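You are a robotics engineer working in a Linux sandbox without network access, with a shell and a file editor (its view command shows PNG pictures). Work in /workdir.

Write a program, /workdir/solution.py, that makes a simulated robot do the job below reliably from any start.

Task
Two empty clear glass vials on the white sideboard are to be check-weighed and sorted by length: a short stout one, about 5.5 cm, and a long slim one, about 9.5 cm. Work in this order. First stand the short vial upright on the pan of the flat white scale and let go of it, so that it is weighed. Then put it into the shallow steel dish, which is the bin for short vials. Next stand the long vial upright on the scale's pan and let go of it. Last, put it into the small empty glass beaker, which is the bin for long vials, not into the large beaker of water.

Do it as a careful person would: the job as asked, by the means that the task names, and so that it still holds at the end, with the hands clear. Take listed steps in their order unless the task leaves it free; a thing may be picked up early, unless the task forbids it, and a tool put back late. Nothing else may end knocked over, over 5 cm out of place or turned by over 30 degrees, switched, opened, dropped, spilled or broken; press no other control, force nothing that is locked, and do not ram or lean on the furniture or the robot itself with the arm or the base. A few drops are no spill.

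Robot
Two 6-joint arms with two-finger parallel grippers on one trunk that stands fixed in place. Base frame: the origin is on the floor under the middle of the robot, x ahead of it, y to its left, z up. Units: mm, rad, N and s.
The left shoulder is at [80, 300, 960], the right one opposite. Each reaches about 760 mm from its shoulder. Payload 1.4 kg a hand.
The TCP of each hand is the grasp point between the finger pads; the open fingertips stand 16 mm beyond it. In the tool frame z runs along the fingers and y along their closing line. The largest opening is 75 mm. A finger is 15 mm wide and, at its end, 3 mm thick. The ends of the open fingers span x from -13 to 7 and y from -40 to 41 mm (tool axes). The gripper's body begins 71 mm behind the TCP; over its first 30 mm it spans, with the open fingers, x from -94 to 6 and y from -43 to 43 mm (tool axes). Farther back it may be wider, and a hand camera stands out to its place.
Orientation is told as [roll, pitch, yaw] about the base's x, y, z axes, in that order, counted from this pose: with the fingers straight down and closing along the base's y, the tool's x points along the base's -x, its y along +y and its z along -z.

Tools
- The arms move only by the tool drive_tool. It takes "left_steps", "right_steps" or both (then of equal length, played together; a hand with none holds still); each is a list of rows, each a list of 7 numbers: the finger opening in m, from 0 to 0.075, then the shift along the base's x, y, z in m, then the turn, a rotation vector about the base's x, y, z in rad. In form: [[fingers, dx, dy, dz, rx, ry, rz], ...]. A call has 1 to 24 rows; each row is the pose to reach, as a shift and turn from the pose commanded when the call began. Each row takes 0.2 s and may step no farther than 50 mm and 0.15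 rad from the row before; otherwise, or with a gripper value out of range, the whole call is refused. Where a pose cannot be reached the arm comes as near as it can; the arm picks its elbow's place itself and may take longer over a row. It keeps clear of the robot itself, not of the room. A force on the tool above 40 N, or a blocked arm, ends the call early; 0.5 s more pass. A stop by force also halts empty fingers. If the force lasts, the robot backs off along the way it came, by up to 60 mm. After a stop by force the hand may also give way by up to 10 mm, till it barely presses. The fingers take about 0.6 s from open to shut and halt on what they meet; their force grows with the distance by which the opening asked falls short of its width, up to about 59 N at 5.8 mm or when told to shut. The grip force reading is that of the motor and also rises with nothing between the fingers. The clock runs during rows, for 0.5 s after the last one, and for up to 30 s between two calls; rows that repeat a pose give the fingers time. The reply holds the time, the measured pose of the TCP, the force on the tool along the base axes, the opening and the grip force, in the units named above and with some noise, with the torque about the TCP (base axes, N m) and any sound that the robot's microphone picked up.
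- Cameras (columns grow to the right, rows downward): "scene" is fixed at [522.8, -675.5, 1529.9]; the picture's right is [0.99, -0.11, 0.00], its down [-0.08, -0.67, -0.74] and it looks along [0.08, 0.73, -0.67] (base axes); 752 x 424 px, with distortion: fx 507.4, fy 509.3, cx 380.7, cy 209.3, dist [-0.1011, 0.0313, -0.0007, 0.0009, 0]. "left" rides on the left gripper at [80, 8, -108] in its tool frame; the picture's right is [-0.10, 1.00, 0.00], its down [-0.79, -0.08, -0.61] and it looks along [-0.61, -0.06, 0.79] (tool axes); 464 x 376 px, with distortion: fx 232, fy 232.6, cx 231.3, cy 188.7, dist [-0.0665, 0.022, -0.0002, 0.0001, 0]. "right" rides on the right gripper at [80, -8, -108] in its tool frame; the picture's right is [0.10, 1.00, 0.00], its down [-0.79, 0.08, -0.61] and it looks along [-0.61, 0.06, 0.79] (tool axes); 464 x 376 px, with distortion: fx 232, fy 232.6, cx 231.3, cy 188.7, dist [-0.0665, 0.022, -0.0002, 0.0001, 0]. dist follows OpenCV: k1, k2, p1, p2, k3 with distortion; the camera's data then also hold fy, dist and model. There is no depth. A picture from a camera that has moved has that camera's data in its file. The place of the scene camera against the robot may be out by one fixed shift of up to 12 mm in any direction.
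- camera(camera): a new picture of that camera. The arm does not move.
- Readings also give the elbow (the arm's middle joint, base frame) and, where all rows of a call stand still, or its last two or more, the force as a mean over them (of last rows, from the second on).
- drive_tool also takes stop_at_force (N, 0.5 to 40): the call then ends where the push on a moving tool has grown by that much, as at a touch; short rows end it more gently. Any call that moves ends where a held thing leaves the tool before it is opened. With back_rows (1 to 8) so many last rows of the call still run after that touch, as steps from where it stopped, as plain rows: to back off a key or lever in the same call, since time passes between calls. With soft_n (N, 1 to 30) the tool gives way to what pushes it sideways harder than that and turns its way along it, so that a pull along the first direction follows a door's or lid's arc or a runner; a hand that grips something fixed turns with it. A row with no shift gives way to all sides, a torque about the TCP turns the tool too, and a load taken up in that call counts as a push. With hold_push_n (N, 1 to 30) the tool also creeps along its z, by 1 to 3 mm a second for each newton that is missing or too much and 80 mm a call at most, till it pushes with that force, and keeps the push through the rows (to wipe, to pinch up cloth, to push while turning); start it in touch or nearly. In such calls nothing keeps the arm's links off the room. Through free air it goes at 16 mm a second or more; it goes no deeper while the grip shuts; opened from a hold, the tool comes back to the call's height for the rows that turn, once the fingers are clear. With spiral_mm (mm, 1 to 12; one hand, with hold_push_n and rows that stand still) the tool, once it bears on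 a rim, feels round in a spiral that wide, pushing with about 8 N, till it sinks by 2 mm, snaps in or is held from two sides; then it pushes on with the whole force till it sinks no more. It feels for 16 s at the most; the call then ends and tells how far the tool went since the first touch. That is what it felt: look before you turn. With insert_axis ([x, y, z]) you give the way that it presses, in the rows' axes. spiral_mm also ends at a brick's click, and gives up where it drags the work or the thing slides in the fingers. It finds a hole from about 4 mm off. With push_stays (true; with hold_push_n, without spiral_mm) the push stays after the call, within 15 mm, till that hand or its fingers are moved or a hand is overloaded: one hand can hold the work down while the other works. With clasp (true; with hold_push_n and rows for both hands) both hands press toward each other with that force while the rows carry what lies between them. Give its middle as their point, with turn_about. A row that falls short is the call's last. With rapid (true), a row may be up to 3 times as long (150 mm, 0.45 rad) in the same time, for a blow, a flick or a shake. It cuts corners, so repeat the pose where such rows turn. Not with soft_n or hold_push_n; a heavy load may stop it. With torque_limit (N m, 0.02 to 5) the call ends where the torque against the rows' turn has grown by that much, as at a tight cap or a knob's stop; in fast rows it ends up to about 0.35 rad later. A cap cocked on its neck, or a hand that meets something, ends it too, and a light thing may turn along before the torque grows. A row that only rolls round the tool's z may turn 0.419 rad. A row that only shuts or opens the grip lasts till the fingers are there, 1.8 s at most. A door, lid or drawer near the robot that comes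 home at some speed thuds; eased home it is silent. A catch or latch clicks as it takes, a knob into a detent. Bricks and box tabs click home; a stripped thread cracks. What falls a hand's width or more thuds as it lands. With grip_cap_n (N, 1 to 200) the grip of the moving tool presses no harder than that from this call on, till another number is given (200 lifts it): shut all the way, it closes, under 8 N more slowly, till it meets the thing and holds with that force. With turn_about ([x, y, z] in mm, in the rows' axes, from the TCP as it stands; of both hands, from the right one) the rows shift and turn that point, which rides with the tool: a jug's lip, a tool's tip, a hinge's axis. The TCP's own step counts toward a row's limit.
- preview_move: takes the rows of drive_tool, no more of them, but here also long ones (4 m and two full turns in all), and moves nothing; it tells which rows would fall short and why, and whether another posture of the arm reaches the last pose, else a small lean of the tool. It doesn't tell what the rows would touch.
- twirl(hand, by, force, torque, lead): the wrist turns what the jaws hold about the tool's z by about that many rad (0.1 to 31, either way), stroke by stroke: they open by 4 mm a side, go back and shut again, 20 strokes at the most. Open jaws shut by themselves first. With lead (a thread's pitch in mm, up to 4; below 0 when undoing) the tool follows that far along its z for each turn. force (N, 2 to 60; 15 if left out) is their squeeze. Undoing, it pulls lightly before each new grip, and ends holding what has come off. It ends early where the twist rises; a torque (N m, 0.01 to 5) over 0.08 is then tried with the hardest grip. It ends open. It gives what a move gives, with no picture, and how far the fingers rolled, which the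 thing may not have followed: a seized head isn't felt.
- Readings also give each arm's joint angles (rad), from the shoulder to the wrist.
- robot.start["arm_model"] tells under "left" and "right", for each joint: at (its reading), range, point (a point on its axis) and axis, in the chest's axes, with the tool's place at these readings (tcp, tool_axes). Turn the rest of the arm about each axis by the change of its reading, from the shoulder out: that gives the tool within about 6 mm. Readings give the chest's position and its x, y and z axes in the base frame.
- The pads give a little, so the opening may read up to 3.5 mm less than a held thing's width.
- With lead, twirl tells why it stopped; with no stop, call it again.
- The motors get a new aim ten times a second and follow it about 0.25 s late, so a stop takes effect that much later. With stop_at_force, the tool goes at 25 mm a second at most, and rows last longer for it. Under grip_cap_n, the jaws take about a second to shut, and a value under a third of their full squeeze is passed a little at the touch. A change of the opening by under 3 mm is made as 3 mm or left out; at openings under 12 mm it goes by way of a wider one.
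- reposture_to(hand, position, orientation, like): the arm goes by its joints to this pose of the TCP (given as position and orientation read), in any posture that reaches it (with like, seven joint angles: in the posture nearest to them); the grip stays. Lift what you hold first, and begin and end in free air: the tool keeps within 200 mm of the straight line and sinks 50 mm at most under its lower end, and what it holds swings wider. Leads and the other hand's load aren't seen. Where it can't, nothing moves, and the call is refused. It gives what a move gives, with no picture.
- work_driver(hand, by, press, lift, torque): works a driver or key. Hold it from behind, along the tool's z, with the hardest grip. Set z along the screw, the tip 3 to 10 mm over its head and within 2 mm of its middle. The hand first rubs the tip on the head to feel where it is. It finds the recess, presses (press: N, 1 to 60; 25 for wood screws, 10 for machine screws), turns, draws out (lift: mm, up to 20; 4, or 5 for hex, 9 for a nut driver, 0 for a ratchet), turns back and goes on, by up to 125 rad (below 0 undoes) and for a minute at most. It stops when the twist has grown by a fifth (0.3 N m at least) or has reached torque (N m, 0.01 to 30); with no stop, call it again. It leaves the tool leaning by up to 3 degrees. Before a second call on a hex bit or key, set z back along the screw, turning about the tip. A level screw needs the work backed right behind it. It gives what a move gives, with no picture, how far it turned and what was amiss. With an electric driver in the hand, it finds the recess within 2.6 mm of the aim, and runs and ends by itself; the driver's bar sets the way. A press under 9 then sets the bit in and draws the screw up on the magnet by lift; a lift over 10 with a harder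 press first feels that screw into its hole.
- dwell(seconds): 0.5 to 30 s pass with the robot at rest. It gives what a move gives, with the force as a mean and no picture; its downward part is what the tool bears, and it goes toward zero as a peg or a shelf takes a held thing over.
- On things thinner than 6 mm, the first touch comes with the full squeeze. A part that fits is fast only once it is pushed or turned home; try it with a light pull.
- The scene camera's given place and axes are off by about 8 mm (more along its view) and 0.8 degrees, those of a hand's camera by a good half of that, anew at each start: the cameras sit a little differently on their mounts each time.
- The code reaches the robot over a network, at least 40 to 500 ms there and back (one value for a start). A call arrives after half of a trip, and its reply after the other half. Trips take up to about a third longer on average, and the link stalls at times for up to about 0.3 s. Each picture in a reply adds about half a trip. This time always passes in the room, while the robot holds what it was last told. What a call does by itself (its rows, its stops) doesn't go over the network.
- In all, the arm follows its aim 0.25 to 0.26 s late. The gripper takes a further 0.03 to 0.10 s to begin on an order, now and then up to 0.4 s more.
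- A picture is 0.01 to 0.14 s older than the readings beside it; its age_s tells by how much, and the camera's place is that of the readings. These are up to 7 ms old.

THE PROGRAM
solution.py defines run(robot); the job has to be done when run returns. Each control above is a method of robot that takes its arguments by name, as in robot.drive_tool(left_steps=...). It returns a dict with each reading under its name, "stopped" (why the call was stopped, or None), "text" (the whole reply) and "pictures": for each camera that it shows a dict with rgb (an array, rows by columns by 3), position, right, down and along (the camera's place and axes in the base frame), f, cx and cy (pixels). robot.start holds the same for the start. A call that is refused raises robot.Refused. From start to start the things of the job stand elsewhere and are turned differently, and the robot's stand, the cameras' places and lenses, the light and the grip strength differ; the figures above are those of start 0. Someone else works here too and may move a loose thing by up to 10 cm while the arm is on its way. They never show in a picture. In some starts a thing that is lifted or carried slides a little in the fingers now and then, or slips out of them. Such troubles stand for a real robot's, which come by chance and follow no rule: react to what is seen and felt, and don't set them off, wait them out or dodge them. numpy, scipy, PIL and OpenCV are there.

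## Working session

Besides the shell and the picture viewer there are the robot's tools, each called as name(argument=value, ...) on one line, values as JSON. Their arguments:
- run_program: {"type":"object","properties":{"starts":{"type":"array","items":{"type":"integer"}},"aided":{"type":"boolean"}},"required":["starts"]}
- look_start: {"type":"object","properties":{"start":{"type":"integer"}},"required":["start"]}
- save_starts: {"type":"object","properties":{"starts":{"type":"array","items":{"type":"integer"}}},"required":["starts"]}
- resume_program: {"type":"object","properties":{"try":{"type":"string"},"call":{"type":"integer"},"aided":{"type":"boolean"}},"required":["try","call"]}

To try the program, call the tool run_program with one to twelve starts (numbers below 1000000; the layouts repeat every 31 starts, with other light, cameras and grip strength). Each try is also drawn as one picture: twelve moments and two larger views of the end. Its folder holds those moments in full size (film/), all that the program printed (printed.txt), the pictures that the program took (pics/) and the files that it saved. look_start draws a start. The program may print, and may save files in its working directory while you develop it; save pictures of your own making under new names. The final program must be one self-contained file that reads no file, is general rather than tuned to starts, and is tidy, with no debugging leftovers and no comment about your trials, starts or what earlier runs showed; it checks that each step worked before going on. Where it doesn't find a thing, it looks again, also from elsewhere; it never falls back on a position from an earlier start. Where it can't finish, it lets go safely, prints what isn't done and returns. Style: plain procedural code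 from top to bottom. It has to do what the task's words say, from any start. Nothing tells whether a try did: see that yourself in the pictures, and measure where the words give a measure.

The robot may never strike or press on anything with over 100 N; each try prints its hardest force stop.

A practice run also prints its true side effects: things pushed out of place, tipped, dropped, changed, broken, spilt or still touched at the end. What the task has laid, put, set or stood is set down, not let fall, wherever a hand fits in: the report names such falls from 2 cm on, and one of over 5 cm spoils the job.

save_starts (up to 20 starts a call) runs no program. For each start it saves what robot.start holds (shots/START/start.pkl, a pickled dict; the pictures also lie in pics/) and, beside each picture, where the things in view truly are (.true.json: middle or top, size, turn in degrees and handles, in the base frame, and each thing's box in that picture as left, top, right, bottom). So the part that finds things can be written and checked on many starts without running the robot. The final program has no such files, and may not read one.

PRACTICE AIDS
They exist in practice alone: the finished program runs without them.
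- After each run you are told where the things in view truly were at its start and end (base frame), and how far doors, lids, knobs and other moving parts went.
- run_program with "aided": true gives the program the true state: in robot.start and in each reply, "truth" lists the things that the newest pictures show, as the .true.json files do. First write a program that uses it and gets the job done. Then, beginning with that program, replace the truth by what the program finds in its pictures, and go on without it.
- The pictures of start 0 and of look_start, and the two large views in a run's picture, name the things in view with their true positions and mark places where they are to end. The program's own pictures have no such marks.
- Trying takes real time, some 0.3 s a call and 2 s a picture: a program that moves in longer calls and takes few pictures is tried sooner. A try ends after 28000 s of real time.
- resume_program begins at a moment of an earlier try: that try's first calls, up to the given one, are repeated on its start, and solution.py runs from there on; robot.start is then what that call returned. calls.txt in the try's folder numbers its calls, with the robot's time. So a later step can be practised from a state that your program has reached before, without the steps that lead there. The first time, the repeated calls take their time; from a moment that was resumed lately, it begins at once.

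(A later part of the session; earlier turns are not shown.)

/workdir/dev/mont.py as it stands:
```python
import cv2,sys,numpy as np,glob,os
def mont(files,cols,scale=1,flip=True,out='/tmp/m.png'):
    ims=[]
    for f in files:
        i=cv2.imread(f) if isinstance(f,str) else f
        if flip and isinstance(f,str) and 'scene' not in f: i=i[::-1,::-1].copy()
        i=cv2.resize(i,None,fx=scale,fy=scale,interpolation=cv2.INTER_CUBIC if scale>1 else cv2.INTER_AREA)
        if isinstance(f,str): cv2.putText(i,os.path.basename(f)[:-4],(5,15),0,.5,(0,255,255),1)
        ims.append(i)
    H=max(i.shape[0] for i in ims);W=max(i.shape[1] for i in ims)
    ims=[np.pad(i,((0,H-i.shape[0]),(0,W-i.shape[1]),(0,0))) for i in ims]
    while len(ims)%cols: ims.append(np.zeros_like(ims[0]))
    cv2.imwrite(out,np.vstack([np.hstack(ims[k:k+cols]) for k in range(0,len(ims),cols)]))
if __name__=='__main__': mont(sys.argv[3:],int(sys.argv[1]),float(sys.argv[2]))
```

run_program(starts=[88,89,90,91,92,93,94,95,96,97,98,99])

```text
start 88: the program ran to its end; ended at 272 s after 138 calls; force stops 0; side effects: none; picture: runs/034_start88/film.png
truly, at the start (base frame, mm): short glass vial middle [535.0, 40.0, 827.0], turned 59.0 degrees; kitchen scale pan top [698.0, -70.0, 818.0], turned -90.0 degrees; return dish top [706.0, 138.0, 804.0], turned 99.0 degrees; slim glass vial middle [546.0, -61.0, 847.0], turned 86.0 degrees; small beaker middle [626.0, -288.0, 836.0], turned 110.0 degrees; kitchen scale tare button middle [594.0, -125.0, 819.0], slid to -0.0 (shut 0.0, open 2.0); cleaner lid middle [696.0, 400.0, 918.0], turned to -0.0 degrees (shut 0.0, open 105.0); ultrasonic cleaner middle [700.0, 400.0, 857.0], turned -90.0 degrees; citrus stock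 bottle middle [730.0, -390.0, 862.0], turned -90.0 degrees; stock bottle cap middle [730.0, -390.0, 918.0], turned -90.0 degrees; steel dish middle [706.0, 138.0, 811.0], turned 99.0 degrees; kitchen scale middle [680.0, -70.0, 809.0], turned -90.0 degrees; amber stock bottle middle [730.0, -490.0, 862.0], turned -90.0 degrees; stock bottle cap middle [730.0, -490.0, 918.0], turned -90.0 degrees; large beaker middle [650.0, 590.0, 862.0], turned -90.0 degrees
truly, at the end (base frame, mm): short glass vial middle [708.0, 140.0, 831.0], turned 76.0 degrees; kitchen scale pan top [698.0, -70.0, 818.0], turned -90.0 degrees; return dish top [706.0, 138.0, 804.0], turned 98.0 degrees; slim glass vial middle [630.0, -287.0, 850.0], turned 91.0 degrees; small beaker middle [626.0, -288.0, 836.0], turned 110.0 degrees; cleaner lid middle [696.0, 400.0, 918.0], turned to -0.0 degrees (shut 0.0, open 105.0); ultrasonic cleaner middle [700.0, 400.0, 857.0], turned -90.0 degrees; stock bottle cap middle [730.0, -390.0, 918.0], turned -90.0 degrees; kitchen scale tare button middle [594.0, -125.0, 819.0], slid to -0.0 (shut 0.0, open 2.0); stock bottle cap middle [730.0, -490.0, 918.0], turned -90.0 degrees; citrus stock bottle middle [730.0, -390.0, 862.0], turned -90.0 degrees; amber stock bottle middle [730.0, -490.0, 862.0], turned -90.0 degrees; steel dish middle [706.0, 138.0, 811.0], turned 98.0 degrees
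truly, parts that move: kitchen scale tare button slides from 0 (shut) to 2 (open) mm: -0 at the start, -0 to -0 on the way, -0 at the end; cleaner lid turns from 0 (shut) to 105 (open) degrees: -0 at the start, -0 to -0 on the way, -0 at the end; cleaner start button slides from 0 (shut) to 2 (open) mm: -0 at the start, -0 to -0 on the way, -0 at the end; top sideboard drawer slides from 0 (shut) to 308 (open) mm: 0 at the start, 0 to 0 on the way, 0 at the end
Done: both vials are weighed and sorted.

start 89: the program ran to its end; ended at 300 s after 129 calls; force stops 0; side effects: none; picture: runs/034_start89/film.png
truly, at the start (base frame, mm): short glass vial middle [486.0, 212.0, 827.0], turned 47.0 degrees; kitchen scale pan top [648.0, 30.0, 818.0], turned -90.0 degrees; return dish top [637.0, 221.0, 804.0], turned 14.0 degrees; slim glass vial middle [550.0, -114.0, 847.0], turned -76.0 degrees; small beaker middle [620.0, -208.0, 836.0], turned -98.0 degrees; steel dish middle [637.0, 221.0, 811.0], turned 14.0 degrees; citrus stock bottle middle [680.0, -290.0, 862.0], turned -90.0 degrees; stock bottle cap middle [680.0, -290.0, 918.0], turned -90.0 degrees; cleaner lid middle [646.0, 500.0, 918.0], turned to -0.0 degrees (shut 0.0, open 105.0); kitchen scale tare button middle [544.0, -25.0, 819.0], slid to -0.0 (shut 0.0, open 2.0); ultrasonic cleaner middle [650.0, 500.0, 857.0], turned -90.0 degrees; kitchen scale middle [630.0, 30.0, 809.0], turned -90.0 degrees; top sideboard drawer middle [612.0, 100.0, 630.0], slid to 0.0 (shut 0.0, open 308.0); large beaker middle [600.0, 690.0, 862.0], turned -90.0 degrees; ultrasonic cleaner cord middle [830.0, 367.0, 824.0]
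truly, at the end (base frame, mm): short glass vial middle [642.0, 221.0, 831.0], turned 34.0 degrees; kitchen scale pan top [648.0, 30.0, 818.0], turned -90.0 degrees; return dish top [637.0, 221.0, 804.0], turned 14.0 degrees; slim glass vial middle [625.0, -212.0, 850.0], turned -78.0 degrees; small beaker middle [624.0, -209.0, 836.0], turned -97.0 degrees; stock bottle cap middle [680.0, -390.0, 918.0], turned -90.0 degrees; cleaner lid middle [646.0, 500.0, 918.0], turned to -0.0 degrees (shut 0.0, open 105.0); stock bottle cap middle [680.0, -290.0, 918.0], turned -90.0 degrees; amber stock bottle middle [680.0, -390.0, 862.0], turned -90.0 degrees; ultrasonic cleaner middle [650.0, 500.0, 857.0], turned -90.0 degrees; citrus stock bottle middle [680.0, -290.0, 862.0], turned -90.0 degrees; steel dish middle [637.0, 221.0, 811.0], turned 14.0 degrees; kitchen scale tare button middle [544.0, -25.0, 819.0], slid to -0.0 (shut 0.0, open 2.0); large beaker middle [600.0, 690.0, 862.0], turned -90.0 degrees
truly, parts that move: cleaner lid turns from 0 (shut) to 105 (open) degrees: -0 at the start, -0 to -0 on the way, -0 at the end; kitchen scale tare button slides from 0 (shut) to 2 (open) mm: -0 at the start, -0 to -0 on the way, -0 at the end; top sideboard drawer slides from 0 (shut) to 308 (open) mm: 0 at the start, 0 to 0 on the way, 0 at the end; cleaner start button slides from 0 (shut) to 2 (open) mm: -0 at the start, -0 to -0 on the way, -0 at the end
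Done: both vials are weighed and sorted.

start 90: the program ran to its end; ended at 247 s after 129 calls; force stops 0; side effects: none; picture: runs/034_start90/film.png
truly, at the start (base frame, mm): short glass vial middle [518.0, 101.0, 827.0], turned 32.0 degrees; kitchen scale pan top [648.0, -70.0, 818.0], turned -90.0 degrees; return dish top [632.0, 227.0, 804.0], turned 5.0 degrees; slim glass vial middle [577.0, -209.0, 847.0], turned -172.0 degrees; small beaker middle [607.0, -274.0, 836.0], turned 165.0 degrees; kitchen scale tare button middle [544.0, -125.0, 819.0], slid to -0.0 (shut 0.0, open 2.0); steel dish middle [632.0, 227.0, 811.0], turned 5.0 degrees; cleaner lid middle [646.0, 400.0, 918.0], turned to -0.0 degrees (shut 0.0, open 105.0); ultrasonic cleaner middle [650.0, 400.0, 857.0], turned -90.0 degrees; citrus stock bottle middle [680.0, -390.0, 862.0], turned -90.0 degrees; stock bottle cap middle [680.0, -390.0, 918.0], turned -90.0 degrees; kitchen scale middle [630.0, -70.0, 809.0], turned -90.0 degrees; amber stock bottle middle [680.0, -490.0, 862.0], turned -90.0 degrees; stock bottle cap middle [680.0, -490.0, 918.0], turned -90.0 degrees; large beaker middle [600.0, 590.0, 862.0], turned -90.0 degrees; ultrasonic cleaner cord middle [830.0, 267.0, 824.0]
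truly, at the end (base frame, mm): short glass vial middle [638.0, 229.0, 831.0], turned 57.0 degrees; kitchen scale pan top [648.0, -70.0, 818.0], turned -90.0 degrees; return dish top [632.0, 227.0, 804.0], turned 5.0 degrees; slim glass vial middle [611.0, -278.0, 850.0], turned -178.0 degrees; small beaker middle [607.0, -275.0, 836.0], turned 165.0 degrees; cleaner lid middle [646.0, 400.0, 918.0], turned to -0.0 degrees (shut 0.0, open 105.0); stock bottle cap middle [680.0, -390.0, 918.0], turned -90.0 degrees; ultrasonic cleaner middle [650.0, 400.0, 857.0], turned -90.0 degrees; stock bottle cap middle [680.0, -490.0, 918.0], turned -90.0 degrees; citrus stock bottle middle [680.0, -390.0, 862.0], turned -90.0 degrees; kitchen scale tare button middle [544.0, -125.0, 819.0], slid to -0.0 (shut 0.0, open 2.0); steel dish middle [632.0, 227.0, 811.0], turned 5.0 degrees; amber stock bottle middle [680.0, -490.0, 862.0], turned -90.0 degrees; kitchen scale middle [630.0, -70.0, 809.0], turned -90.0 degrees
truly, parts that move: kitchen scale tare button slides from 0 (shut) to 2 (open) mm: -0 at the start, -0 to -0 on the way, -0 at the end; cleaner lid turns from 0 (shut) to 105 (open) degrees: -0 at the start, -0 to -0 on the way, -0 at the end; top sideboard drawer slides from 0 (shut) to 308 (open) mm: 0 at the start, 0 to 0 on the way, 0 at the end; cleaner start button slides from 0 (shut) to 2 (open) mm: -0 at the start, -0 to -0 on the way, -0 at the end
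Done: both vials are weighed and sorted.

start 91: the program ran to its end; ended at 254 s after 123 calls; force stops 0; side effects: none; picture: runs/034_start91/film.png
truly, at the start (base frame, mm): short glass vial middle [496.0, 68.0, 827.0], turned -71.0 degrees; kitchen scale pan top [648.0, -70.0, 818.0], turned -90.0 degrees; return dish top [604.0, 91.0, 804.0], turned -10.0 degrees; slim glass vial middle [483.0, -289.0, 847.0], turned 164.0 degrees; small beaker middle [715.0, -298.0, 836.0], turned -71.0 degrees; kitchen scale tare button middle [544.0, -125.0, 819.0], slid to -0.0 (shut 0.0, open 2.0); cleaner lid middle [646.0, 400.0, 918.0], turned to -0.0 degrees (shut 0.0, open 105.0); ultrasonic cleaner middle [650.0, 400.0, 857.0], turned -90.0 degrees; stock bottle cap middle [680.0, -390.0, 918.0], turned -90.0 degrees; citrus stock bottle middle [680.0, -390.0, 862.0], turned -90.0 degrees; steel dish middle [604.0, 91.0, 811.0], turned -10.0 degrees; kitchen scale middle [630.0, -70.0, 809.0], turned -90.0 degrees; stock bottle cap middle [680.0, -490.0, 918.0], turned -90.0 degrees; amber stock bottle middle [680.0, -490.0, 862.0], turned -90.0 degrees; large beaker middle [600.0, 590.0, 862.0], turned -90.0 degrees; ultrasonic cleaner cord middle [830.0, 267.0, 824.0]
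truly, at the end (base frame, mm): short glass vial middle [601.0, 87.0, 831.0], turned -54.0 degrees; kitchen scale pan top [648.0, -70.0, 818.0], turned -90.0 degrees; return dish top [604.0, 91.0, 804.0], turned -10.0 degrees; slim glass vial middle [718.0, -300.0, 850.0], turned 170.0 degrees; small beaker middle [715.0, -298.0, 836.0], turned -71.0 degrees; cleaner lid middle [646.0, 400.0, 918.0], turned to -0.0 degrees (shut 0.0, open 105.0); stock bottle cap middle [680.0, -390.0, 918.0], turned -90.0 degrees; ultrasonic cleaner middle [650.0, 400.0, 857.0], turned -90.0 degrees; stock bottle cap middle [680.0, -490.0, 918.0], turned -90.0 degrees; citrus stock bottle middle [680.0, -390.0, 862.0], turned -90.0 degrees; kitchen scale tare button middle [544.0, -125.0, 819.0], slid to -0.0 (shut 0.0, open 2.0); amber stock bottle middle [680.0, -490.0, 862.0], turned -90.0 degrees; steel dish middle [604.0, 91.0, 811.0], turned -10.0 degrees; kitchen scale middle [630.0, -70.0, 809.0], turned -90.0 degrees
truly, parts that move: kitchen scale tare button slides from 0 (shut) to 2 (open) mm: -0 at the start, -0 to -0 on the way, -0 at the end; cleaner lid turns from 0 (shut) to 105 (open) degrees: -0 at the start, -0 to -0 on the way, -0 at the end; top sideboard drawer slides from 0 (shut) to 308 (open) mm: 0 at the start, 0 to 0 on the way, 0 at the end; cleaner start button slides from 0 (shut) to 2 (open) mm: -0 at the start, -0 to -0 on the way, -0 at the end
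Done: both vials are weighed and sorted.

start 92: the program ran to its end; ended at 275 s after 125 calls; force stops 0; side effects: none; picture: runs/034_start92/film.png
truly, at the start (base frame, mm): short glass vial middle [511.0, 51.0, 827.0], turned 16.0 degrees; kitchen scale pan top [648.0, -120.0, 818.0], turned -90.0 degrees; return dish top [712.0, 72.0, 804.0], turned 13.0 degrees; slim glass vial middle [535.0, -229.0, 847.0], turned 85.0 degrees; small beaker middle [727.0, -267.0, 836.0], turned -168.0 degrees; cleaner start button middle [577.0, 350.0, 839.0], slid to -0.0 (shut 0.0, open 2.0); kitchen scale tare button middle [544.0, -175.0, 819.0], slid to -0.0 (shut 0.0, open 2.0); cleaner lid middle [646.0, 350.0, 918.0], turned to -0.0 degrees (shut 0.0, open 105.0); ultrasonic cleaner middle [650.0, 350.0, 857.0], turned -90.0 degrees; kitchen scale middle [630.0, -120.0, 809.0], turned -90.0 degrees; large beaker middle [600.0, 540.0, 862.0], turned -90.0 degrees; citrus stock bottle middle [680.0, -440.0, 862.0], turned -90.0 degrees; stock bottle cap middle [680.0, -440.0, 918.0], turned -90.0 degrees; amber stock bottle middle [680.0, -540.0, 862.0], turned -90.0 degrees; stock bottle cap middle [680.0, -540.0, 918.0], turned -90.0 degrees; steel dish middle [712.0, 72.0, 811.0], turned 13.0 degrees
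truly, at the end (base frame, mm): short glass vial middle [676.0, 95.0, 831.0], turned 76.0 degrees; kitchen scale pan top [648.0, -120.0, 818.0], turned -90.0 degrees; return dish top [712.0, 72.0, 804.0], turned 12.0 degrees; slim glass vial middle [724.0, -271.0, 850.0], turned 92.0 degrees; small beaker middle [727.0, -267.0, 836.0], turned -169.0 degrees; cleaner lid middle [646.0, 350.0, 918.0], turned to -0.0 degrees (shut 0.0, open 105.0); ultrasonic cleaner middle [650.0, 350.0, 857.0], turned -90.0 degrees; kitchen scale tare button middle [544.0, -175.0, 819.0], slid to -0.0 (shut 0.0, open 2.0); stock bottle cap middle [680.0, -440.0, 918.0], turned -90.0 degrees; citrus stock bottle middle [680.0, -440.0, 862.0], turned -90.0 degrees; stock bottle cap middle [680.0, -540.0, 918.0], turned -90.0 degrees; amber stock bottle middle [680.0, -540.0, 862.0], turned -90.0 degrees; kitchen scale middle [630.0, -120.0, 809.0], turned -90.0 degrees
truly, parts that move: cleaner start button slides from 0 (shut) to 2 (open) mm: -0 at the start, -0 to -0 on the way, -0 at the end; kitchen scale tare button slides from 0 (shut) to 2 (open) mm: -0 at the start, -0 to -0 on the way, -0 at the end; cleaner lid turns from 0 (shut) to 105 (open) degrees: -0 at the start, -0 to -0 on the way, -0 at the end; top sideboard drawer slides from 0 (shut) to 308 (open) mm: 0 at the start, 0 to 0 on the way, 0 at the end
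Done: both vials are weighed and sorted.

start 93: the program ran to its end; ended at 260 s after 129 calls; force stops 0; side effects: none; picture: runs/034_start93/film.png
truly, at the start (base frame, mm): short glass vial middle [497.0, 131.0, 827.0], turned -144.0 degrees; kitchen scale pan top [648.0, -120.0, 818.0], turned -90.0 degrees; return dish top [620.0, 125.0, 804.0], turned -173.0 degrees; slim glass vial middle [538.0, -237.0, 847.0], turned -39.0 degrees; small beaker middle [790.0, -280.0, 836.0], turned -175.0 degrees; cleaner start button middle [577.0, 350.0, 839.0], slid to -0.0 (shut 0.0, open 2.0); cleaner lid middle [646.0, 350.0, 918.0], turned to -0.0 degrees (shut 0.0, open 105.0); ultrasonic cleaner middle [650.0, 350.0, 857.0], turned -90.0 degrees; steel dish middle [620.0, 125.0, 811.0], turned -173.0 degrees; kitchen scale middle [630.0, -120.0, 809.0], turned -90.0 degrees; large beaker middle [600.0, 540.0, 862.0], turned -90.0 degrees; stock bottle cap middle [680.0, -440.0, 918.0], turned -90.0 degrees; citrus stock bottle middle [680.0, -440.0, 862.0], turned -90.0 degrees; stock bottle cap middle [680.0, -540.0, 918.0], turned -90.0 degrees; amber stock bottle middle [680.0, -540.0, 862.0], turned -90.0 degrees; top sideboard drawer middle [612.0, -50.0, 630.0], slid to 0.0 (shut 0.0, open 308.0)
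truly, at the end (base frame, mm): short glass vial middle [584.0, 121.0, 831.0], turned -140.0 degrees; kitchen scale pan top [648.0, -120.0, 818.0], turned -90.0 degrees; return dish top [620.0, 125.0, 804.0], turned -173.0 degrees; slim glass vial middle [789.0, -281.0, 850.0], turned -33.0 degrees; small beaker middle [790.0, -280.0, 836.0], turned -175.0 degrees; cleaner lid middle [646.0, 350.0, 918.0], turned to -0.0 degrees (shut 0.0, open 105.0); ultrasonic cleaner middle [650.0, 350.0, 857.0], turned -90.0 degrees; kitchen scale tare button middle [544.0, -175.0, 819.0], slid to -0.0 (shut 0.0, open 2.0); stock bottle cap middle [680.0, -440.0, 918.0], turned -90.0 degrees; large beaker middle [600.0, 540.0, 862.0], turned -90.0 degrees; citrus stock bottle middle [680.0, -440.0, 862.0], turned -90.0 degrees; stock bottle cap middle [680.0, -540.0, 918.0], turned -90.0 degrees; amber stock bottle middle [680.0, -540.0, 862.0], turned -90.0 degrees; steel dish middle [620.0, 125.0, 811.0], turned -173.0 degrees; kitchen scale middle [630.0, -120.0, 809.0], turned -90.0 degrees
truly, parts that move: cleaner start button slides from 0 (shut) to 2 (open) mm: -0 at the start, -0 to -0 on the way, -0 at the end; cleaner lid turns from 0 (shut) to 105 (open) degrees: -0 at the start, -0 to -0 on the way, -0 at the end; top sideboard drawer slides from 0 (shut) to 308 (open) mm: 0 at the start, 0 to 0 on the way, 0 at the end; kitchen scale tare button slides from 0 (shut) to 2 (open) mm: -0 at the start, -0 to -0 on the way, -0 at the end
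Done: both vials are weighed and sorted.

start 94: the program ran to its end; ended at 270 s after 127 calls; force stops 0; side effects: none; picture: runs/034_start94/film.png
truly, at the start (base frame, mm): short glass vial middle [585.0, 95.0, 827.0], turned 41.0 degrees; kitchen scale pan top [698.0, -20.0, 818.0], turned -90.0 degrees; return dish top [656.0, 242.0, 804.0], turned 95.0 degrees; slim glass vial middle [578.0, -251.0, 847.0], turned 152.0 degrees; small beaker middle [823.0, -187.0, 836.0], turned 22.0 degrees; steel dish middle [656.0, 242.0, 811.0], turned 95.0 degrees; kitchen scale tare button middle [594.0, -75.0, 819.0], slid to -0.0 (shut 0.0, open 2.0); citrus stock bottle middle [730.0, -340.0, 862.0], turned -90.0 degrees; stock bottle cap middle [730.0, -340.0, 918.0], turned -90.0 degrees; cleaner lid middle [696.0, 450.0, 918.0], turned to -0.0 degrees (shut 0.0, open 105.0); ultrasonic cleaner middle [700.0, 450.0, 857.0], turned -90.0 degrees; amber stock bottle middle [730.0, -440.0, 862.0], turned -90.0 degrees; stock bottle cap middle [730.0, -440.0, 918.0], turned -90.0 degrees; kitchen scale middle [680.0, -20.0, 809.0], turned -90.0 degrees; large beaker middle [650.0, 640.0, 862.0], turned -90.0 degrees; top sideboard drawer middle [662.0, 50.0, 630.0], slid to 0.0 (shut 0.0, open 308.0)
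truly, at the end (base frame, mm): short glass vial middle [659.0, 245.0, 831.0], turned 49.0 degrees; kitchen scale pan top [698.0, -20.0, 818.0], turned -90.0 degrees; return dish top [656.0, 242.0, 804.0], turned 95.0 degrees; slim glass vial middle [815.0, -189.0, 850.0], turned -175.0 degrees; small beaker middle [820.0, -188.0, 836.0], turned 23.0 degrees; cleaner lid middle [696.0, 450.0, 918.0], turned to -0.0 degrees (shut 0.0, open 105.0); stock bottle cap middle [730.0, -340.0, 918.0], turned -90.0 degrees; steel dish middle [656.0, 242.0, 811.0], turned 95.0 degrees; ultrasonic cleaner middle [700.0, 450.0, 857.0], turned -90.0 degrees; stock bottle cap middle [730.0, -440.0, 918.0], turned -90.0 degrees; citrus stock bottle middle [730.0, -340.0, 862.0], turned -90.0 degrees; amber stock bottle middle [730.0, -440.0, 862.0], turned -90.0 degrees; kitchen scale tare button middle [594.0, -75.0, 819.0], slid to -0.0 (shut 0.0, open 2.0)
truly, parts that move: kitchen scale tare button slides from 0 (shut) to 2 (open) mm: -0 at the start, -0 to -0 on the way, -0 at the end; cleaner lid turns from 0 (shut) to 105 (open) degrees: -0 at the start, -0 to -0 on the way, -0 at the end; top sideboard drawer slides from 0 (shut) to 308 (open) mm: 0 at the start, 0 to 0 on the way, 0 at the end; cleaner start button slides from 0 (shut) to 2 (open) mm: -0 at the start, -0 to -0 on the way, -0 at the end; middle sideboard drawer slides from 0 (shut) to 308 (open) mm: 0 at the start, 0 to 0 on the way, 0 at the end
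Done: both vials are weighed and sorted.

start 95: the program ran to its end; ended at 243 s after 123 calls; force stops 0; side effects: none; picture: runs/034_start95/film.png
truly, at the start (base frame, mm): short glass vial middle [650.0, 92.0, 827.0], turned -12.0 degrees; kitchen scale pan top [648.0, -20.0, 818.0], turned -90.0 degrees; return dish top [616.0, 253.0, 804.0], turned 83.0 degrees; slim glass vial middle [513.0, -245.0, 847.0], turned -162.0 degrees; small beaker middle [613.0, -157.0, 836.0], turned 65.0 degrees; steel dish middle [616.0, 253.0, 811.0], turned 83.0 degrees; kitchen scale tare button middle [544.0, -75.0, 819.0], slid to -0.0 (shut 0.0, open 2.0); citrus stock bottle middle [680.0, -340.0, 862.0], turned -90.0 degrees; stock bottle cap middle [680.0, -340.0, 918.0], turned -90.0 degrees; cleaner lid middle [646.0, 450.0, 918.0], turned to -0.0 degrees (shut 0.0, open 105.0); ultrasonic cleaner middle [650.0, 450.0, 857.0], turned -90.0 degrees; amber stock bottle middle [680.0, -440.0, 862.0], turned -90.0 degrees; stock bottle cap middle [680.0, -440.0, 918.0], turned -90.0 degrees; kitchen scale middle [630.0, -20.0, 809.0], turned -90.0 degrees; large beaker middle [600.0, 640.0, 862.0], turned -90.0 degrees; top sideboard drawer middle [612.0, 50.0, 630.0], slid to 0.0 (shut 0.0, open 308.0)
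truly, at the end (base frame, mm): short glass vial middle [615.0, 255.0, 831.0], turned -5.0 degrees; kitchen scale pan top [648.0, -20.0, 818.0], turned -90.0 degrees; return dish top [616.0, 253.0, 804.0], turned 83.0 degrees; slim glass vial middle [612.0, -161.0, 850.0], turned -167.0 degrees; small beaker middle [614.0, -158.0, 836.0], turned 64.0 degrees; cleaner lid middle [646.0, 450.0, 918.0], turned to -0.0 degrees (shut 0.0, open 105.0); stock bottle cap middle [680.0, -340.0, 918.0], turned -90.0 degrees; stock bottle cap middle [680.0, -440.0, 918.0], turned -90.0 degrees; ultrasonic cleaner middle [650.0, 450.0, 857.0], turned -90.0 degrees; steel dish middle [616.0, 253.0, 811.0], turned 83.0 degrees; citrus stock bottle middle [680.0, -340.0, 862.0], turned -90.0 degrees; amber stock bottle middle [680.0, -440.0, 862.0], turned -90.0 degrees; kitchen scale tare button middle [544.0, -75.0, 819.0], slid to -0.0 (shut 0.0, open 2.0)
truly, parts that move: kitchen scale tare button slides from 0 (shut) to 2 (open) mm: -0 at the start, -0 to -0 on the way, -0 at the end; cleaner lid turns from 0 (shut) to 105 (open) degrees: -0 at the start, -0 to -0 on the way, -0 at the end; top sideboard drawer slides from 0 (shut) to 308 (open) mm: 0 at the start, 0 to 0 on the way, 0 at the end; cleaner start button slides from 0 (shut) to 2 (open) mm: -0 at the start, -0 to -0 on the way, -0 at the end
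Done: both vials are weighed and sorted.

start 96: the program ran to its end; ended at 246 s after 130 calls; force stops 0; side effects: none; picture: runs/034_start96/film.png
truly, at the start (base frame, mm): short glass vial middle [498.0, 10.0, 827.0], turned -30.0 degrees; kitchen scale pan top [648.0, -120.0, 818.0], turned -90.0 degrees; return dish top [546.0, 155.0, 804.0], turned -87.0 degrees; slim glass vial middle [494.0, -220.0, 847.0], turned 17.0 degrees; small beaker middle [637.0, -343.0, 836.0], turned -142.0 degrees; cleaner start button middle [577.0, 350.0, 839.0], slid to -0.0 (shut 0.0, open 2.0); kitchen scale tare button middle [544.0, -175.0, 819.0], slid to -0.0 (shut 0.0, open 2.0); steel dish middle [546.0, 155.0, 811.0], turned -87.0 degrees; cleaner lid middle [646.0, 350.0, 918.0], turned to -0.0 degrees (shut 0.0, open 105.0); ultrasonic cleaner middle [650.0, 350.0, 857.0], turned -90.0 degrees; kitchen scale middle [630.0, -120.0, 809.0], turned -90.0 degrees; large beaker middle [600.0, 540.0, 862.0], turned -90.0 degrees; citrus stock bottle middle [680.0, -440.0, 862.0], turned -90.0 degrees; stock bottle cap middle [680.0, -440.0, 918.0], turned -90.0 degrees; amber stock bottle middle [680.0, -540.0, 862.0], turned -90.0 degrees; stock bottle cap middle [680.0, -540.0, 918.0], turned -90.0 degrees
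truly, at the end (base frame, mm): short glass vial middle [546.0, 158.0, 831.0], turned -47.0 degrees; kitchen scale pan top [648.0, -120.0, 818.0], turned -90.0 degrees; return dish top [546.0, 155.0, 804.0], turned -87.0 degrees; slim glass vial middle [639.0, -345.0, 850.0], turned -4.0 degrees; small beaker middle [637.0, -343.0, 836.0], turned -142.0 degrees; cleaner lid middle [646.0, 350.0, 918.0], turned to -0.0 degrees (shut 0.0, open 105.0); ultrasonic cleaner middle [650.0, 350.0, 857.0], turned -90.0 degrees; kitchen scale tare button middle [544.0, -175.0, 819.0], slid to -0.0 (shut 0.0, open 2.0); stock bottle cap middle [680.0, -440.0, 918.0], turned -90.0 degrees; steel dish middle [546.0, 155.0, 811.0], turned -87.0 degrees; citrus stock bottle middle [680.0, -440.0, 862.0], turned -90.0 degrees; stock bottle cap middle [680.0, -540.0, 918.0], turned -90.0 degrees; amber stock bottle middle [680.0, -540.0, 862.0], turned -90.0 degrees; kitchen scale middle [630.0, -120.0, 809.0], turned -90.0 degrees
truly, parts that move: cleaner start button slides from 0 (shut) to 2 (open) mm: -0 at the start, -0 to -0 on the way, -0 at the end; kitchen scale tare button slides from 0 (shut) to 2 (open) mm: -0 at the start, -0 to -0 on the way, -0 at the end; cleaner lid turns from 0 (shut) to 105 (open) degrees: -0 at the start, -0 to -0 on the way, -0 at the end; top sideboard drawer slides from 0 (shut) to 308 (open) mm: 0 at the start, 0 to 0 on the way, 0 at the end
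Done: both vials are weighed and sorted.

start 97: the program ran to its end; ended at 239 s after 125 calls; force stops 0; side effects: none; picture: runs/034_start97/film.png
truly, at the start (base frame, mm): short glass vial middle [508.0, 91.0, 827.0], turned -124.0 degrees; kitchen scale pan top [648.0, -70.0, 818.0], turned -90.0 degrees; return dish top [606.0, 211.0, 804.0], turned -174.0 degrees; slim glass vial middle [521.0, -179.0, 847.0], turned -76.0 degrees; small beaker middle [580.0, -338.0, 836.0], turned -61.0 degrees; kitchen scale tare button middle [544.0, -125.0, 819.0], slid to -0.0 (shut 0.0, open 2.0); steel dish middle [606.0, 211.0, 811.0], turned -174.0 degrees; cleaner lid middle [646.0, 400.0, 918.0], turned to -0.0 degrees (shut 0.0, open 105.0); ultrasonic cleaner middle [650.0, 400.0, 857.0], turned -90.0 degrees; citrus stock bottle middle [680.0, -390.0, 862.0], turned -90.0 degrees; stock bottle cap middle [680.0, -390.0, 918.0], turned -90.0 degrees; kitchen scale middle [630.0, -70.0, 809.0], turned -90.0 degrees; amber stock bottle middle [680.0, -490.0, 862.0], turned -90.0 degrees; stock bottle cap middle [680.0, -490.0, 918.0], turned -90.0 degrees; large beaker middle [600.0, 590.0, 862.0], turned -90.0 degrees; ultrasonic cleaner cord middle [830.0, 267.0, 824.0]
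truly, at the end (base frame, mm): short glass vial middle [595.0, 211.0, 831.0], turned -134.0 degrees; kitchen scale pan top [648.0, -70.0, 818.0], turned -90.0 degrees; return dish top [606.0, 211.0, 804.0], turned -174.0 degrees; slim glass vial middle [585.0, -343.0, 850.0], turned -99.0 degrees; small beaker middle [585.0, -340.0, 836.0], turned -66.0 degrees; cleaner lid middle [646.0, 400.0, 918.0], turned to -0.0 degrees (shut 0.0, open 105.0); stock bottle cap middle [680.0, -390.0, 918.0], turned -90.0 degrees; ultrasonic cleaner middle [650.0, 400.0, 857.0], turned -90.0 degrees; stock bottle cap middle [680.0, -490.0, 918.0], turned -90.0 degrees; steel dish middle [606.0, 211.0, 811.0], turned -174.0 degrees; citrus stock bottle middle [680.0, -390.0, 862.0], turned -90.0 degrees; kitchen scale tare button middle [544.0, -125.0, 819.0], slid to -0.0 (shut 0.0, open 2.0); large beaker middle [600.0, 590.0, 862.0], turned -90.0 degrees; amber stock bottle middle [680.0, -490.0, 862.0], turned -90.0 degrees; kitchen scale middle [630.0, -70.0, 809.0], turned -90.0 degrees
truly, parts that move: kitchen scale tare button slides from 0 (shut) to 2 (open) mm: -0 at the start, -0 to -0 on the way, -0 at the end; cleaner lid turns from 0 (shut) to 105 (open) degrees: -0 at the start, -0 to -0 on the way, -0 at the end; top sideboard drawer slides from 0 (shut) to 308 (open) mm: 0 at the start, 0 to 0 on the way, 0 at the end; cleaner start button slides from 0 (shut) to 2 (open) mm: -0 at the start, -0 to -0 on the way, -0 at the end
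Done: both vials are weighed and sorted.

start 98: the program ran to its end; ended at 254 s after 130 calls; force stops 0; side effects: none; picture: runs/034_start98/film.png
truly, at the start (base frame, mm): short glass vial middle [626.0, 52.0, 827.0], turned 160.0 degrees; kitchen scale pan top [648.0, -70.0, 818.0], turned -90.0 degrees; return dish top [587.0, 154.0, 804.0], turned 13.0 degrees; slim glass vial middle [614.0, -293.0, 847.0], turned -170.0 degrees; small beaker middle [795.0, -271.0, 836.0], turned -97.0 degrees; kitchen scale tare button middle [544.0, -125.0, 819.0], slid to -0.0 (shut 0.0, open 2.0); steel dish middle [587.0, 154.0, 811.0], turned 13.0 degrees; cleaner lid middle [646.0, 400.0, 918.0], turned to -0.0 degrees (shut 0.0, open 105.0); ultrasonic cleaner middle [650.0, 400.0, 857.0], turned -90.0 degrees; citrus stock bottle middle [680.0, -390.0, 862.0], turned -90.0 degrees; stock bottle cap middle [680.0, -390.0, 918.0], turned -90.0 degrees; kitchen scale middle [630.0, -70.0, 809.0], turned -90.0 degrees; amber stock bottle middle [680.0, -490.0, 862.0], turned -90.0 degrees; stock bottle cap middle [680.0, -490.0, 918.0], turned -90.0 degrees; large beaker middle [600.0, 590.0, 862.0], turned -90.0 degrees; ultrasonic cleaner cord middle [830.0, 267.0, 824.0]
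truly, at the end (base frame, mm): short glass vial middle [568.0, 153.0, 831.0], turned 164.0 degrees; kitchen scale pan top [648.0, -70.0, 818.0], turned -90.0 degrees; return dish top [587.0, 154.0, 804.0], turned 13.0 degrees; slim glass vial middle [794.0, -272.0, 850.0], turned 154.0 degrees; small beaker middle [795.0, -271.0, 836.0], turned -97.0 degrees; cleaner lid middle [646.0, 400.0, 918.0], turned to -0.0 degrees (shut 0.0, open 105.0); stock bottle cap middle [680.0, -390.0, 918.0], turned -90.0 degrees; ultrasonic cleaner middle [650.0, 400.0, 857.0], turned -90.0 degrees; stock bottle cap middle [680.0, -490.0, 918.0], turned -90.0 degrees; citrus stock bottle middle [680.0, -390.0, 862.0], turned -90.0 degrees; kitchen scale tare button middle [544.0, -125.0, 819.0], slid to -0.0 (shut 0.0, open 2.0); steel dish middle [587.0, 154.0, 811.0], turned 13.0 degrees; amber stock bottle middle [680.0, -490.0, 862.0], turned -90.0 degrees; kitchen scale middle [630.0, -70.0, 809.0], turned -90.0 degrees
truly, parts that move: kitchen scale tare button slides from 0 (shut) to 2 (open) mm: -0 at the start, -0 to -0 on the way, -0 at the end; cleaner lid turns from 0 (shut) to 105 (open) degrees: -0 at the start, -0 to -0 on the way, -0 at the end; top sideboard drawer slides from 0 (shut) to 308 (open) mm: 0 at the start, 0 to 0 on the way, 0 at the end; cleaner start button slides from 0 (shut) to 2 (open) mm: -0 at the start, -0 to -0 on the way, -0 at the end; middle sideboard drawer slides from 0 (shut) to 308 (open) mm: 0 at the start, 0 to 0 on the way, 0 at the end
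Done: both vials are weighed and sorted.

start 99: the program ran to its end; ended at 301 s after 126 calls; force stops 0; side effects: none; picture: runs/034_start99/film.png
truly, at the start (base frame, mm): short glass vial middle [581.0, 89.0, 827.0], turned -173.0 degrees; kitchen scale pan top [698.0, -20.0, 818.0], turned -90.0 degrees; return dish top [615.0, 258.0, 804.0], turned 103.0 degrees; slim glass vial middle [642.0, -174.0, 847.0], turned -120.0 degrees; small beaker middle [826.0, -237.0, 836.0], turned 172.0 degrees; steel dish middle [615.0, 258.0, 811.0], turned 103.0 degrees; kitchen scale tare button middle [594.0, -75.0, 819.0], slid to -0.0 (shut 0.0, open 2.0); cleaner lid middle [696.0, 450.0, 918.0], turned to -0.0 degrees (shut 0.0, open 105.0); ultrasonic cleaner middle [700.0, 450.0, 857.0], turned -90.0 degrees; citrus stock bottle middle [730.0, -340.0, 862.0], turned -90.0 degrees; stock bottle cap middle [730.0, -340.0, 918.0], turned -90.0 degrees; amber stock bottle middle [730.0, -440.0, 862.0], turned -90.0 degrees; stock bottle cap middle [730.0, -440.0, 918.0], turned -90.0 degrees; kitchen scale middle [680.0, -20.0, 809.0], turned -90.0 degrees; large beaker middle [650.0, 640.0, 862.0], turned -90.0 degrees; top sideboard drawer middle [662.0, 50.0, 630.0], slid to 0.0 (shut 0.0, open 308.0)
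truly, at the end (base frame, mm): short glass vial middle [615.0, 262.0, 831.0], turned 176.0 degrees; kitchen scale pan top [698.0, -20.0, 818.0], turned -90.0 degrees; return dish top [615.0, 258.0, 804.0], turned 103.0 degrees; slim glass vial middle [828.0, -241.0, 850.0], turned -125.0 degrees; small beaker middle [823.0, -239.0, 836.0], turned 168.0 degrees; steel dish middle [615.0, 258.0, 811.0], turned 103.0 degrees; cleaner lid middle [696.0, 450.0, 918.0], turned to -0.0 degrees (shut 0.0, open 105.0); stock bottle cap middle [730.0, -340.0, 918.0], turned -90.0 degrees; ultrasonic cleaner middle [700.0, 450.0, 857.0], turned -90.0 degrees; stock bottle cap middle [730.0, -440.0, 918.0], turned -90.0 degrees; citrus stock bottle middle [730.0, -340.0, 862.0], turned -90.0 degrees; amber stock bottle middle [730.0, -440.0, 862.0], turned -90.0 degrees; kitchen scale tare button middle [594.0, -75.0, 819.0], slid to -0.0 (shut 0.0, open 2.0); large beaker middle [650.0, 640.0, 862.0], turned -90.0 degrees
truly, parts that move: kitchen scale tare button slides from 0 (shut) to 2 (open) mm: -0 at the start, -0 to -0 on the way, -0 at the end; cleaner lid turns from 0 (shut) to 105 (open) degrees: -0 at the start, -0 to -0 on the way, -0 at the end; top sideboard drawer slides from 0 (shut) to 308 (open) mm: 0 at the start, 0 to 0 on the way, 0 at the end; cleaner start button slides from 0 (shut) to 2 (open) mm: -0 at the start, -0 to -0 on the way, -0 at the end
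Done: both vials are weighed and sorted.
```

```bash
cd /workdir
cat > dev/weighed.py <<'EOF'
# montage of the pictures right after each dwell (vial released on the pan) of clean runs
import sys,glob,cv2,os
sys.path.insert(0,'/workdir/dev')
from mont import mont
ims=[]
for d in sorted(glob.glob('/workdir/runs/%s_start*'%sys.argv[1]),key=lambda d:int(d.split('start')[1])):
    calls=[l.split()[-1] for l in open(d+'/calls.txt') if l[0].isdigit()]; pics=[f for f in sorted(glob.glob(d+'/pics/*.png')) if '/000_' not in f]
    assert len(pics)==calls.count('camera'); n=0; got=0
    for a,b in zip(['']+calls,calls):
        if b=='camera':
            if a=='dwell':
                i=cv2.imread(pics[n])[::-1,::-1][110:376,50:420].copy(); cv2.putText(i,d.split('start')[1],(5,20),0,.7,(0,255,255),2); ims.append(i); got+=1
            n+=1
    print(d[-3:],got,len(calls),end='; ')
mont(ims,6,0.85)
EOF
python3 dev/weighed.py 034
```

```text
t88 2 138; t89 2 129; t90 2 129; t91 2 123; t92 2 125; t93 2 129; t94 2 127; t95 2 123; t96 2 130; t97 2 125; t98 2 130; t99 2 126; 
```

View /tmp/m.png

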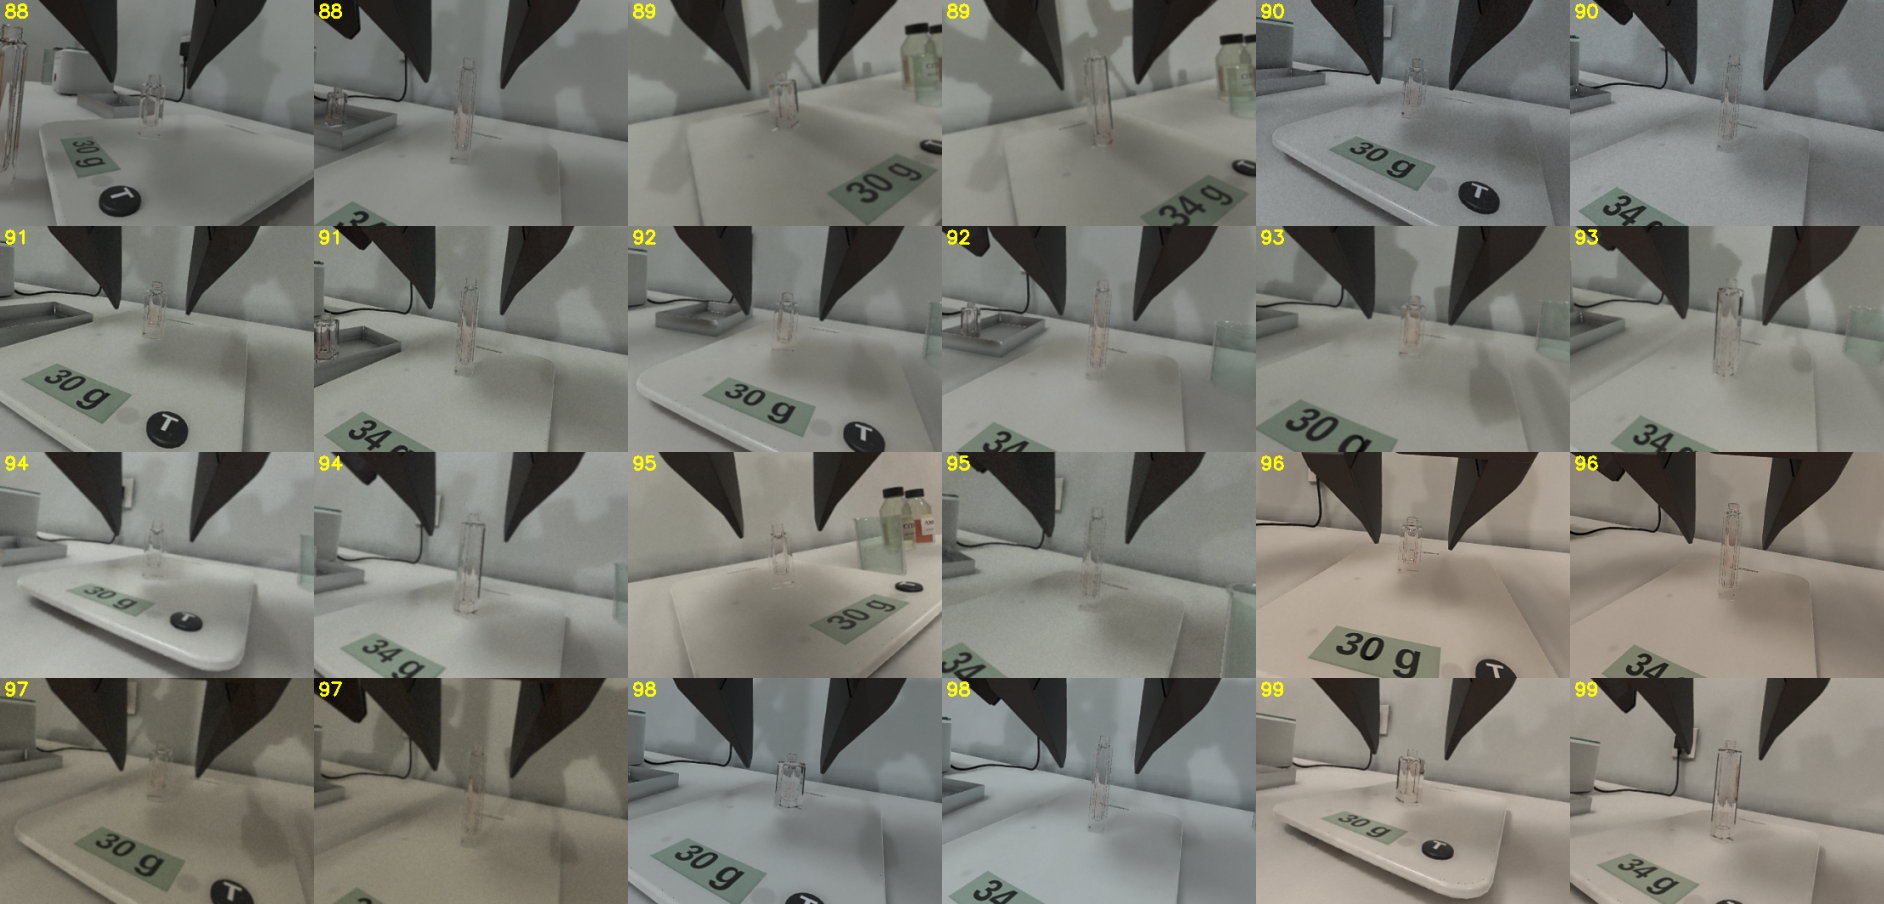

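```bash
cd /workdir; for s in 88 89 90 91 92 93 94 95 96 97 98 99; do echo -n "$s: "; ls runs/034_start$s/pics | grep png | grep -v ^000 | sed 's/.*_\(.\).*/\1/' | tr -d '\n'; echo; done; python3 - <<'EOF'
import glob,cv2,sys
sys.path.insert(0,'/workdir/dev')
from mont import mont
P=[f for f in sorted(glob.glob('/workdir/runs/034_start88/pics/*.png')) if '/000_' not in f][6:]
ims=[]
for f in P:
    i=cv2.imread(f)[::-1,::-1][90:376,60:410].copy(); cv2.putText(i,f.split('/')[-1][:5],(5,22),0,.8,(0,255,255),2); ims.append(i)
mont(ims,9,0.58)
EOF
```

```text
88: lllrrrrrrrrrlrlrllllllrllrrrrrrrrrrrlrlrrrrrrrlrr
89: lllrrrllllllrlrlllllllrllllllllrlrlrrrrrrlrr
90: lllrrrrrrrrrlrlrllllllrllrrrrrrlrlrrrrrrrlrr
91: lllrrrrrrrrrlrlrrrrrrrlrrrrrrrrlrlrrrrrrrlrr
92: lllrrrrrrrrrlrlrllllllrllrrrrrrlrlrrrrrrrlrr
93: lllrrrrrrrrrlrlrrrrrrrlrrrrrrrrlrlrrrrrrrlrr
94: lllrrrrrrrrrlrlrllllllrllrrrrrrlrlrrrrrrrlrr
95: lllrrrllllllrlrlllllllrllrrrrrrlrlrrrrrrrlrr
96: lllrrrrrrrrrlrlrrrrrrrlrrrrrrrrlrlrrrrrrrlrr
97: lllrrrrrrrrrlrlrllllllrllrrrrrrlrlrrrrrrrlrr
98: lllrrrrrrrrrlrlrlrrrrrrrlrrrrrrrrlrlrrrrrrrlrr
99: lllrrrrrrrrrlrlrllllllrllrrrrrrlrlrrrrrrrlrr
```

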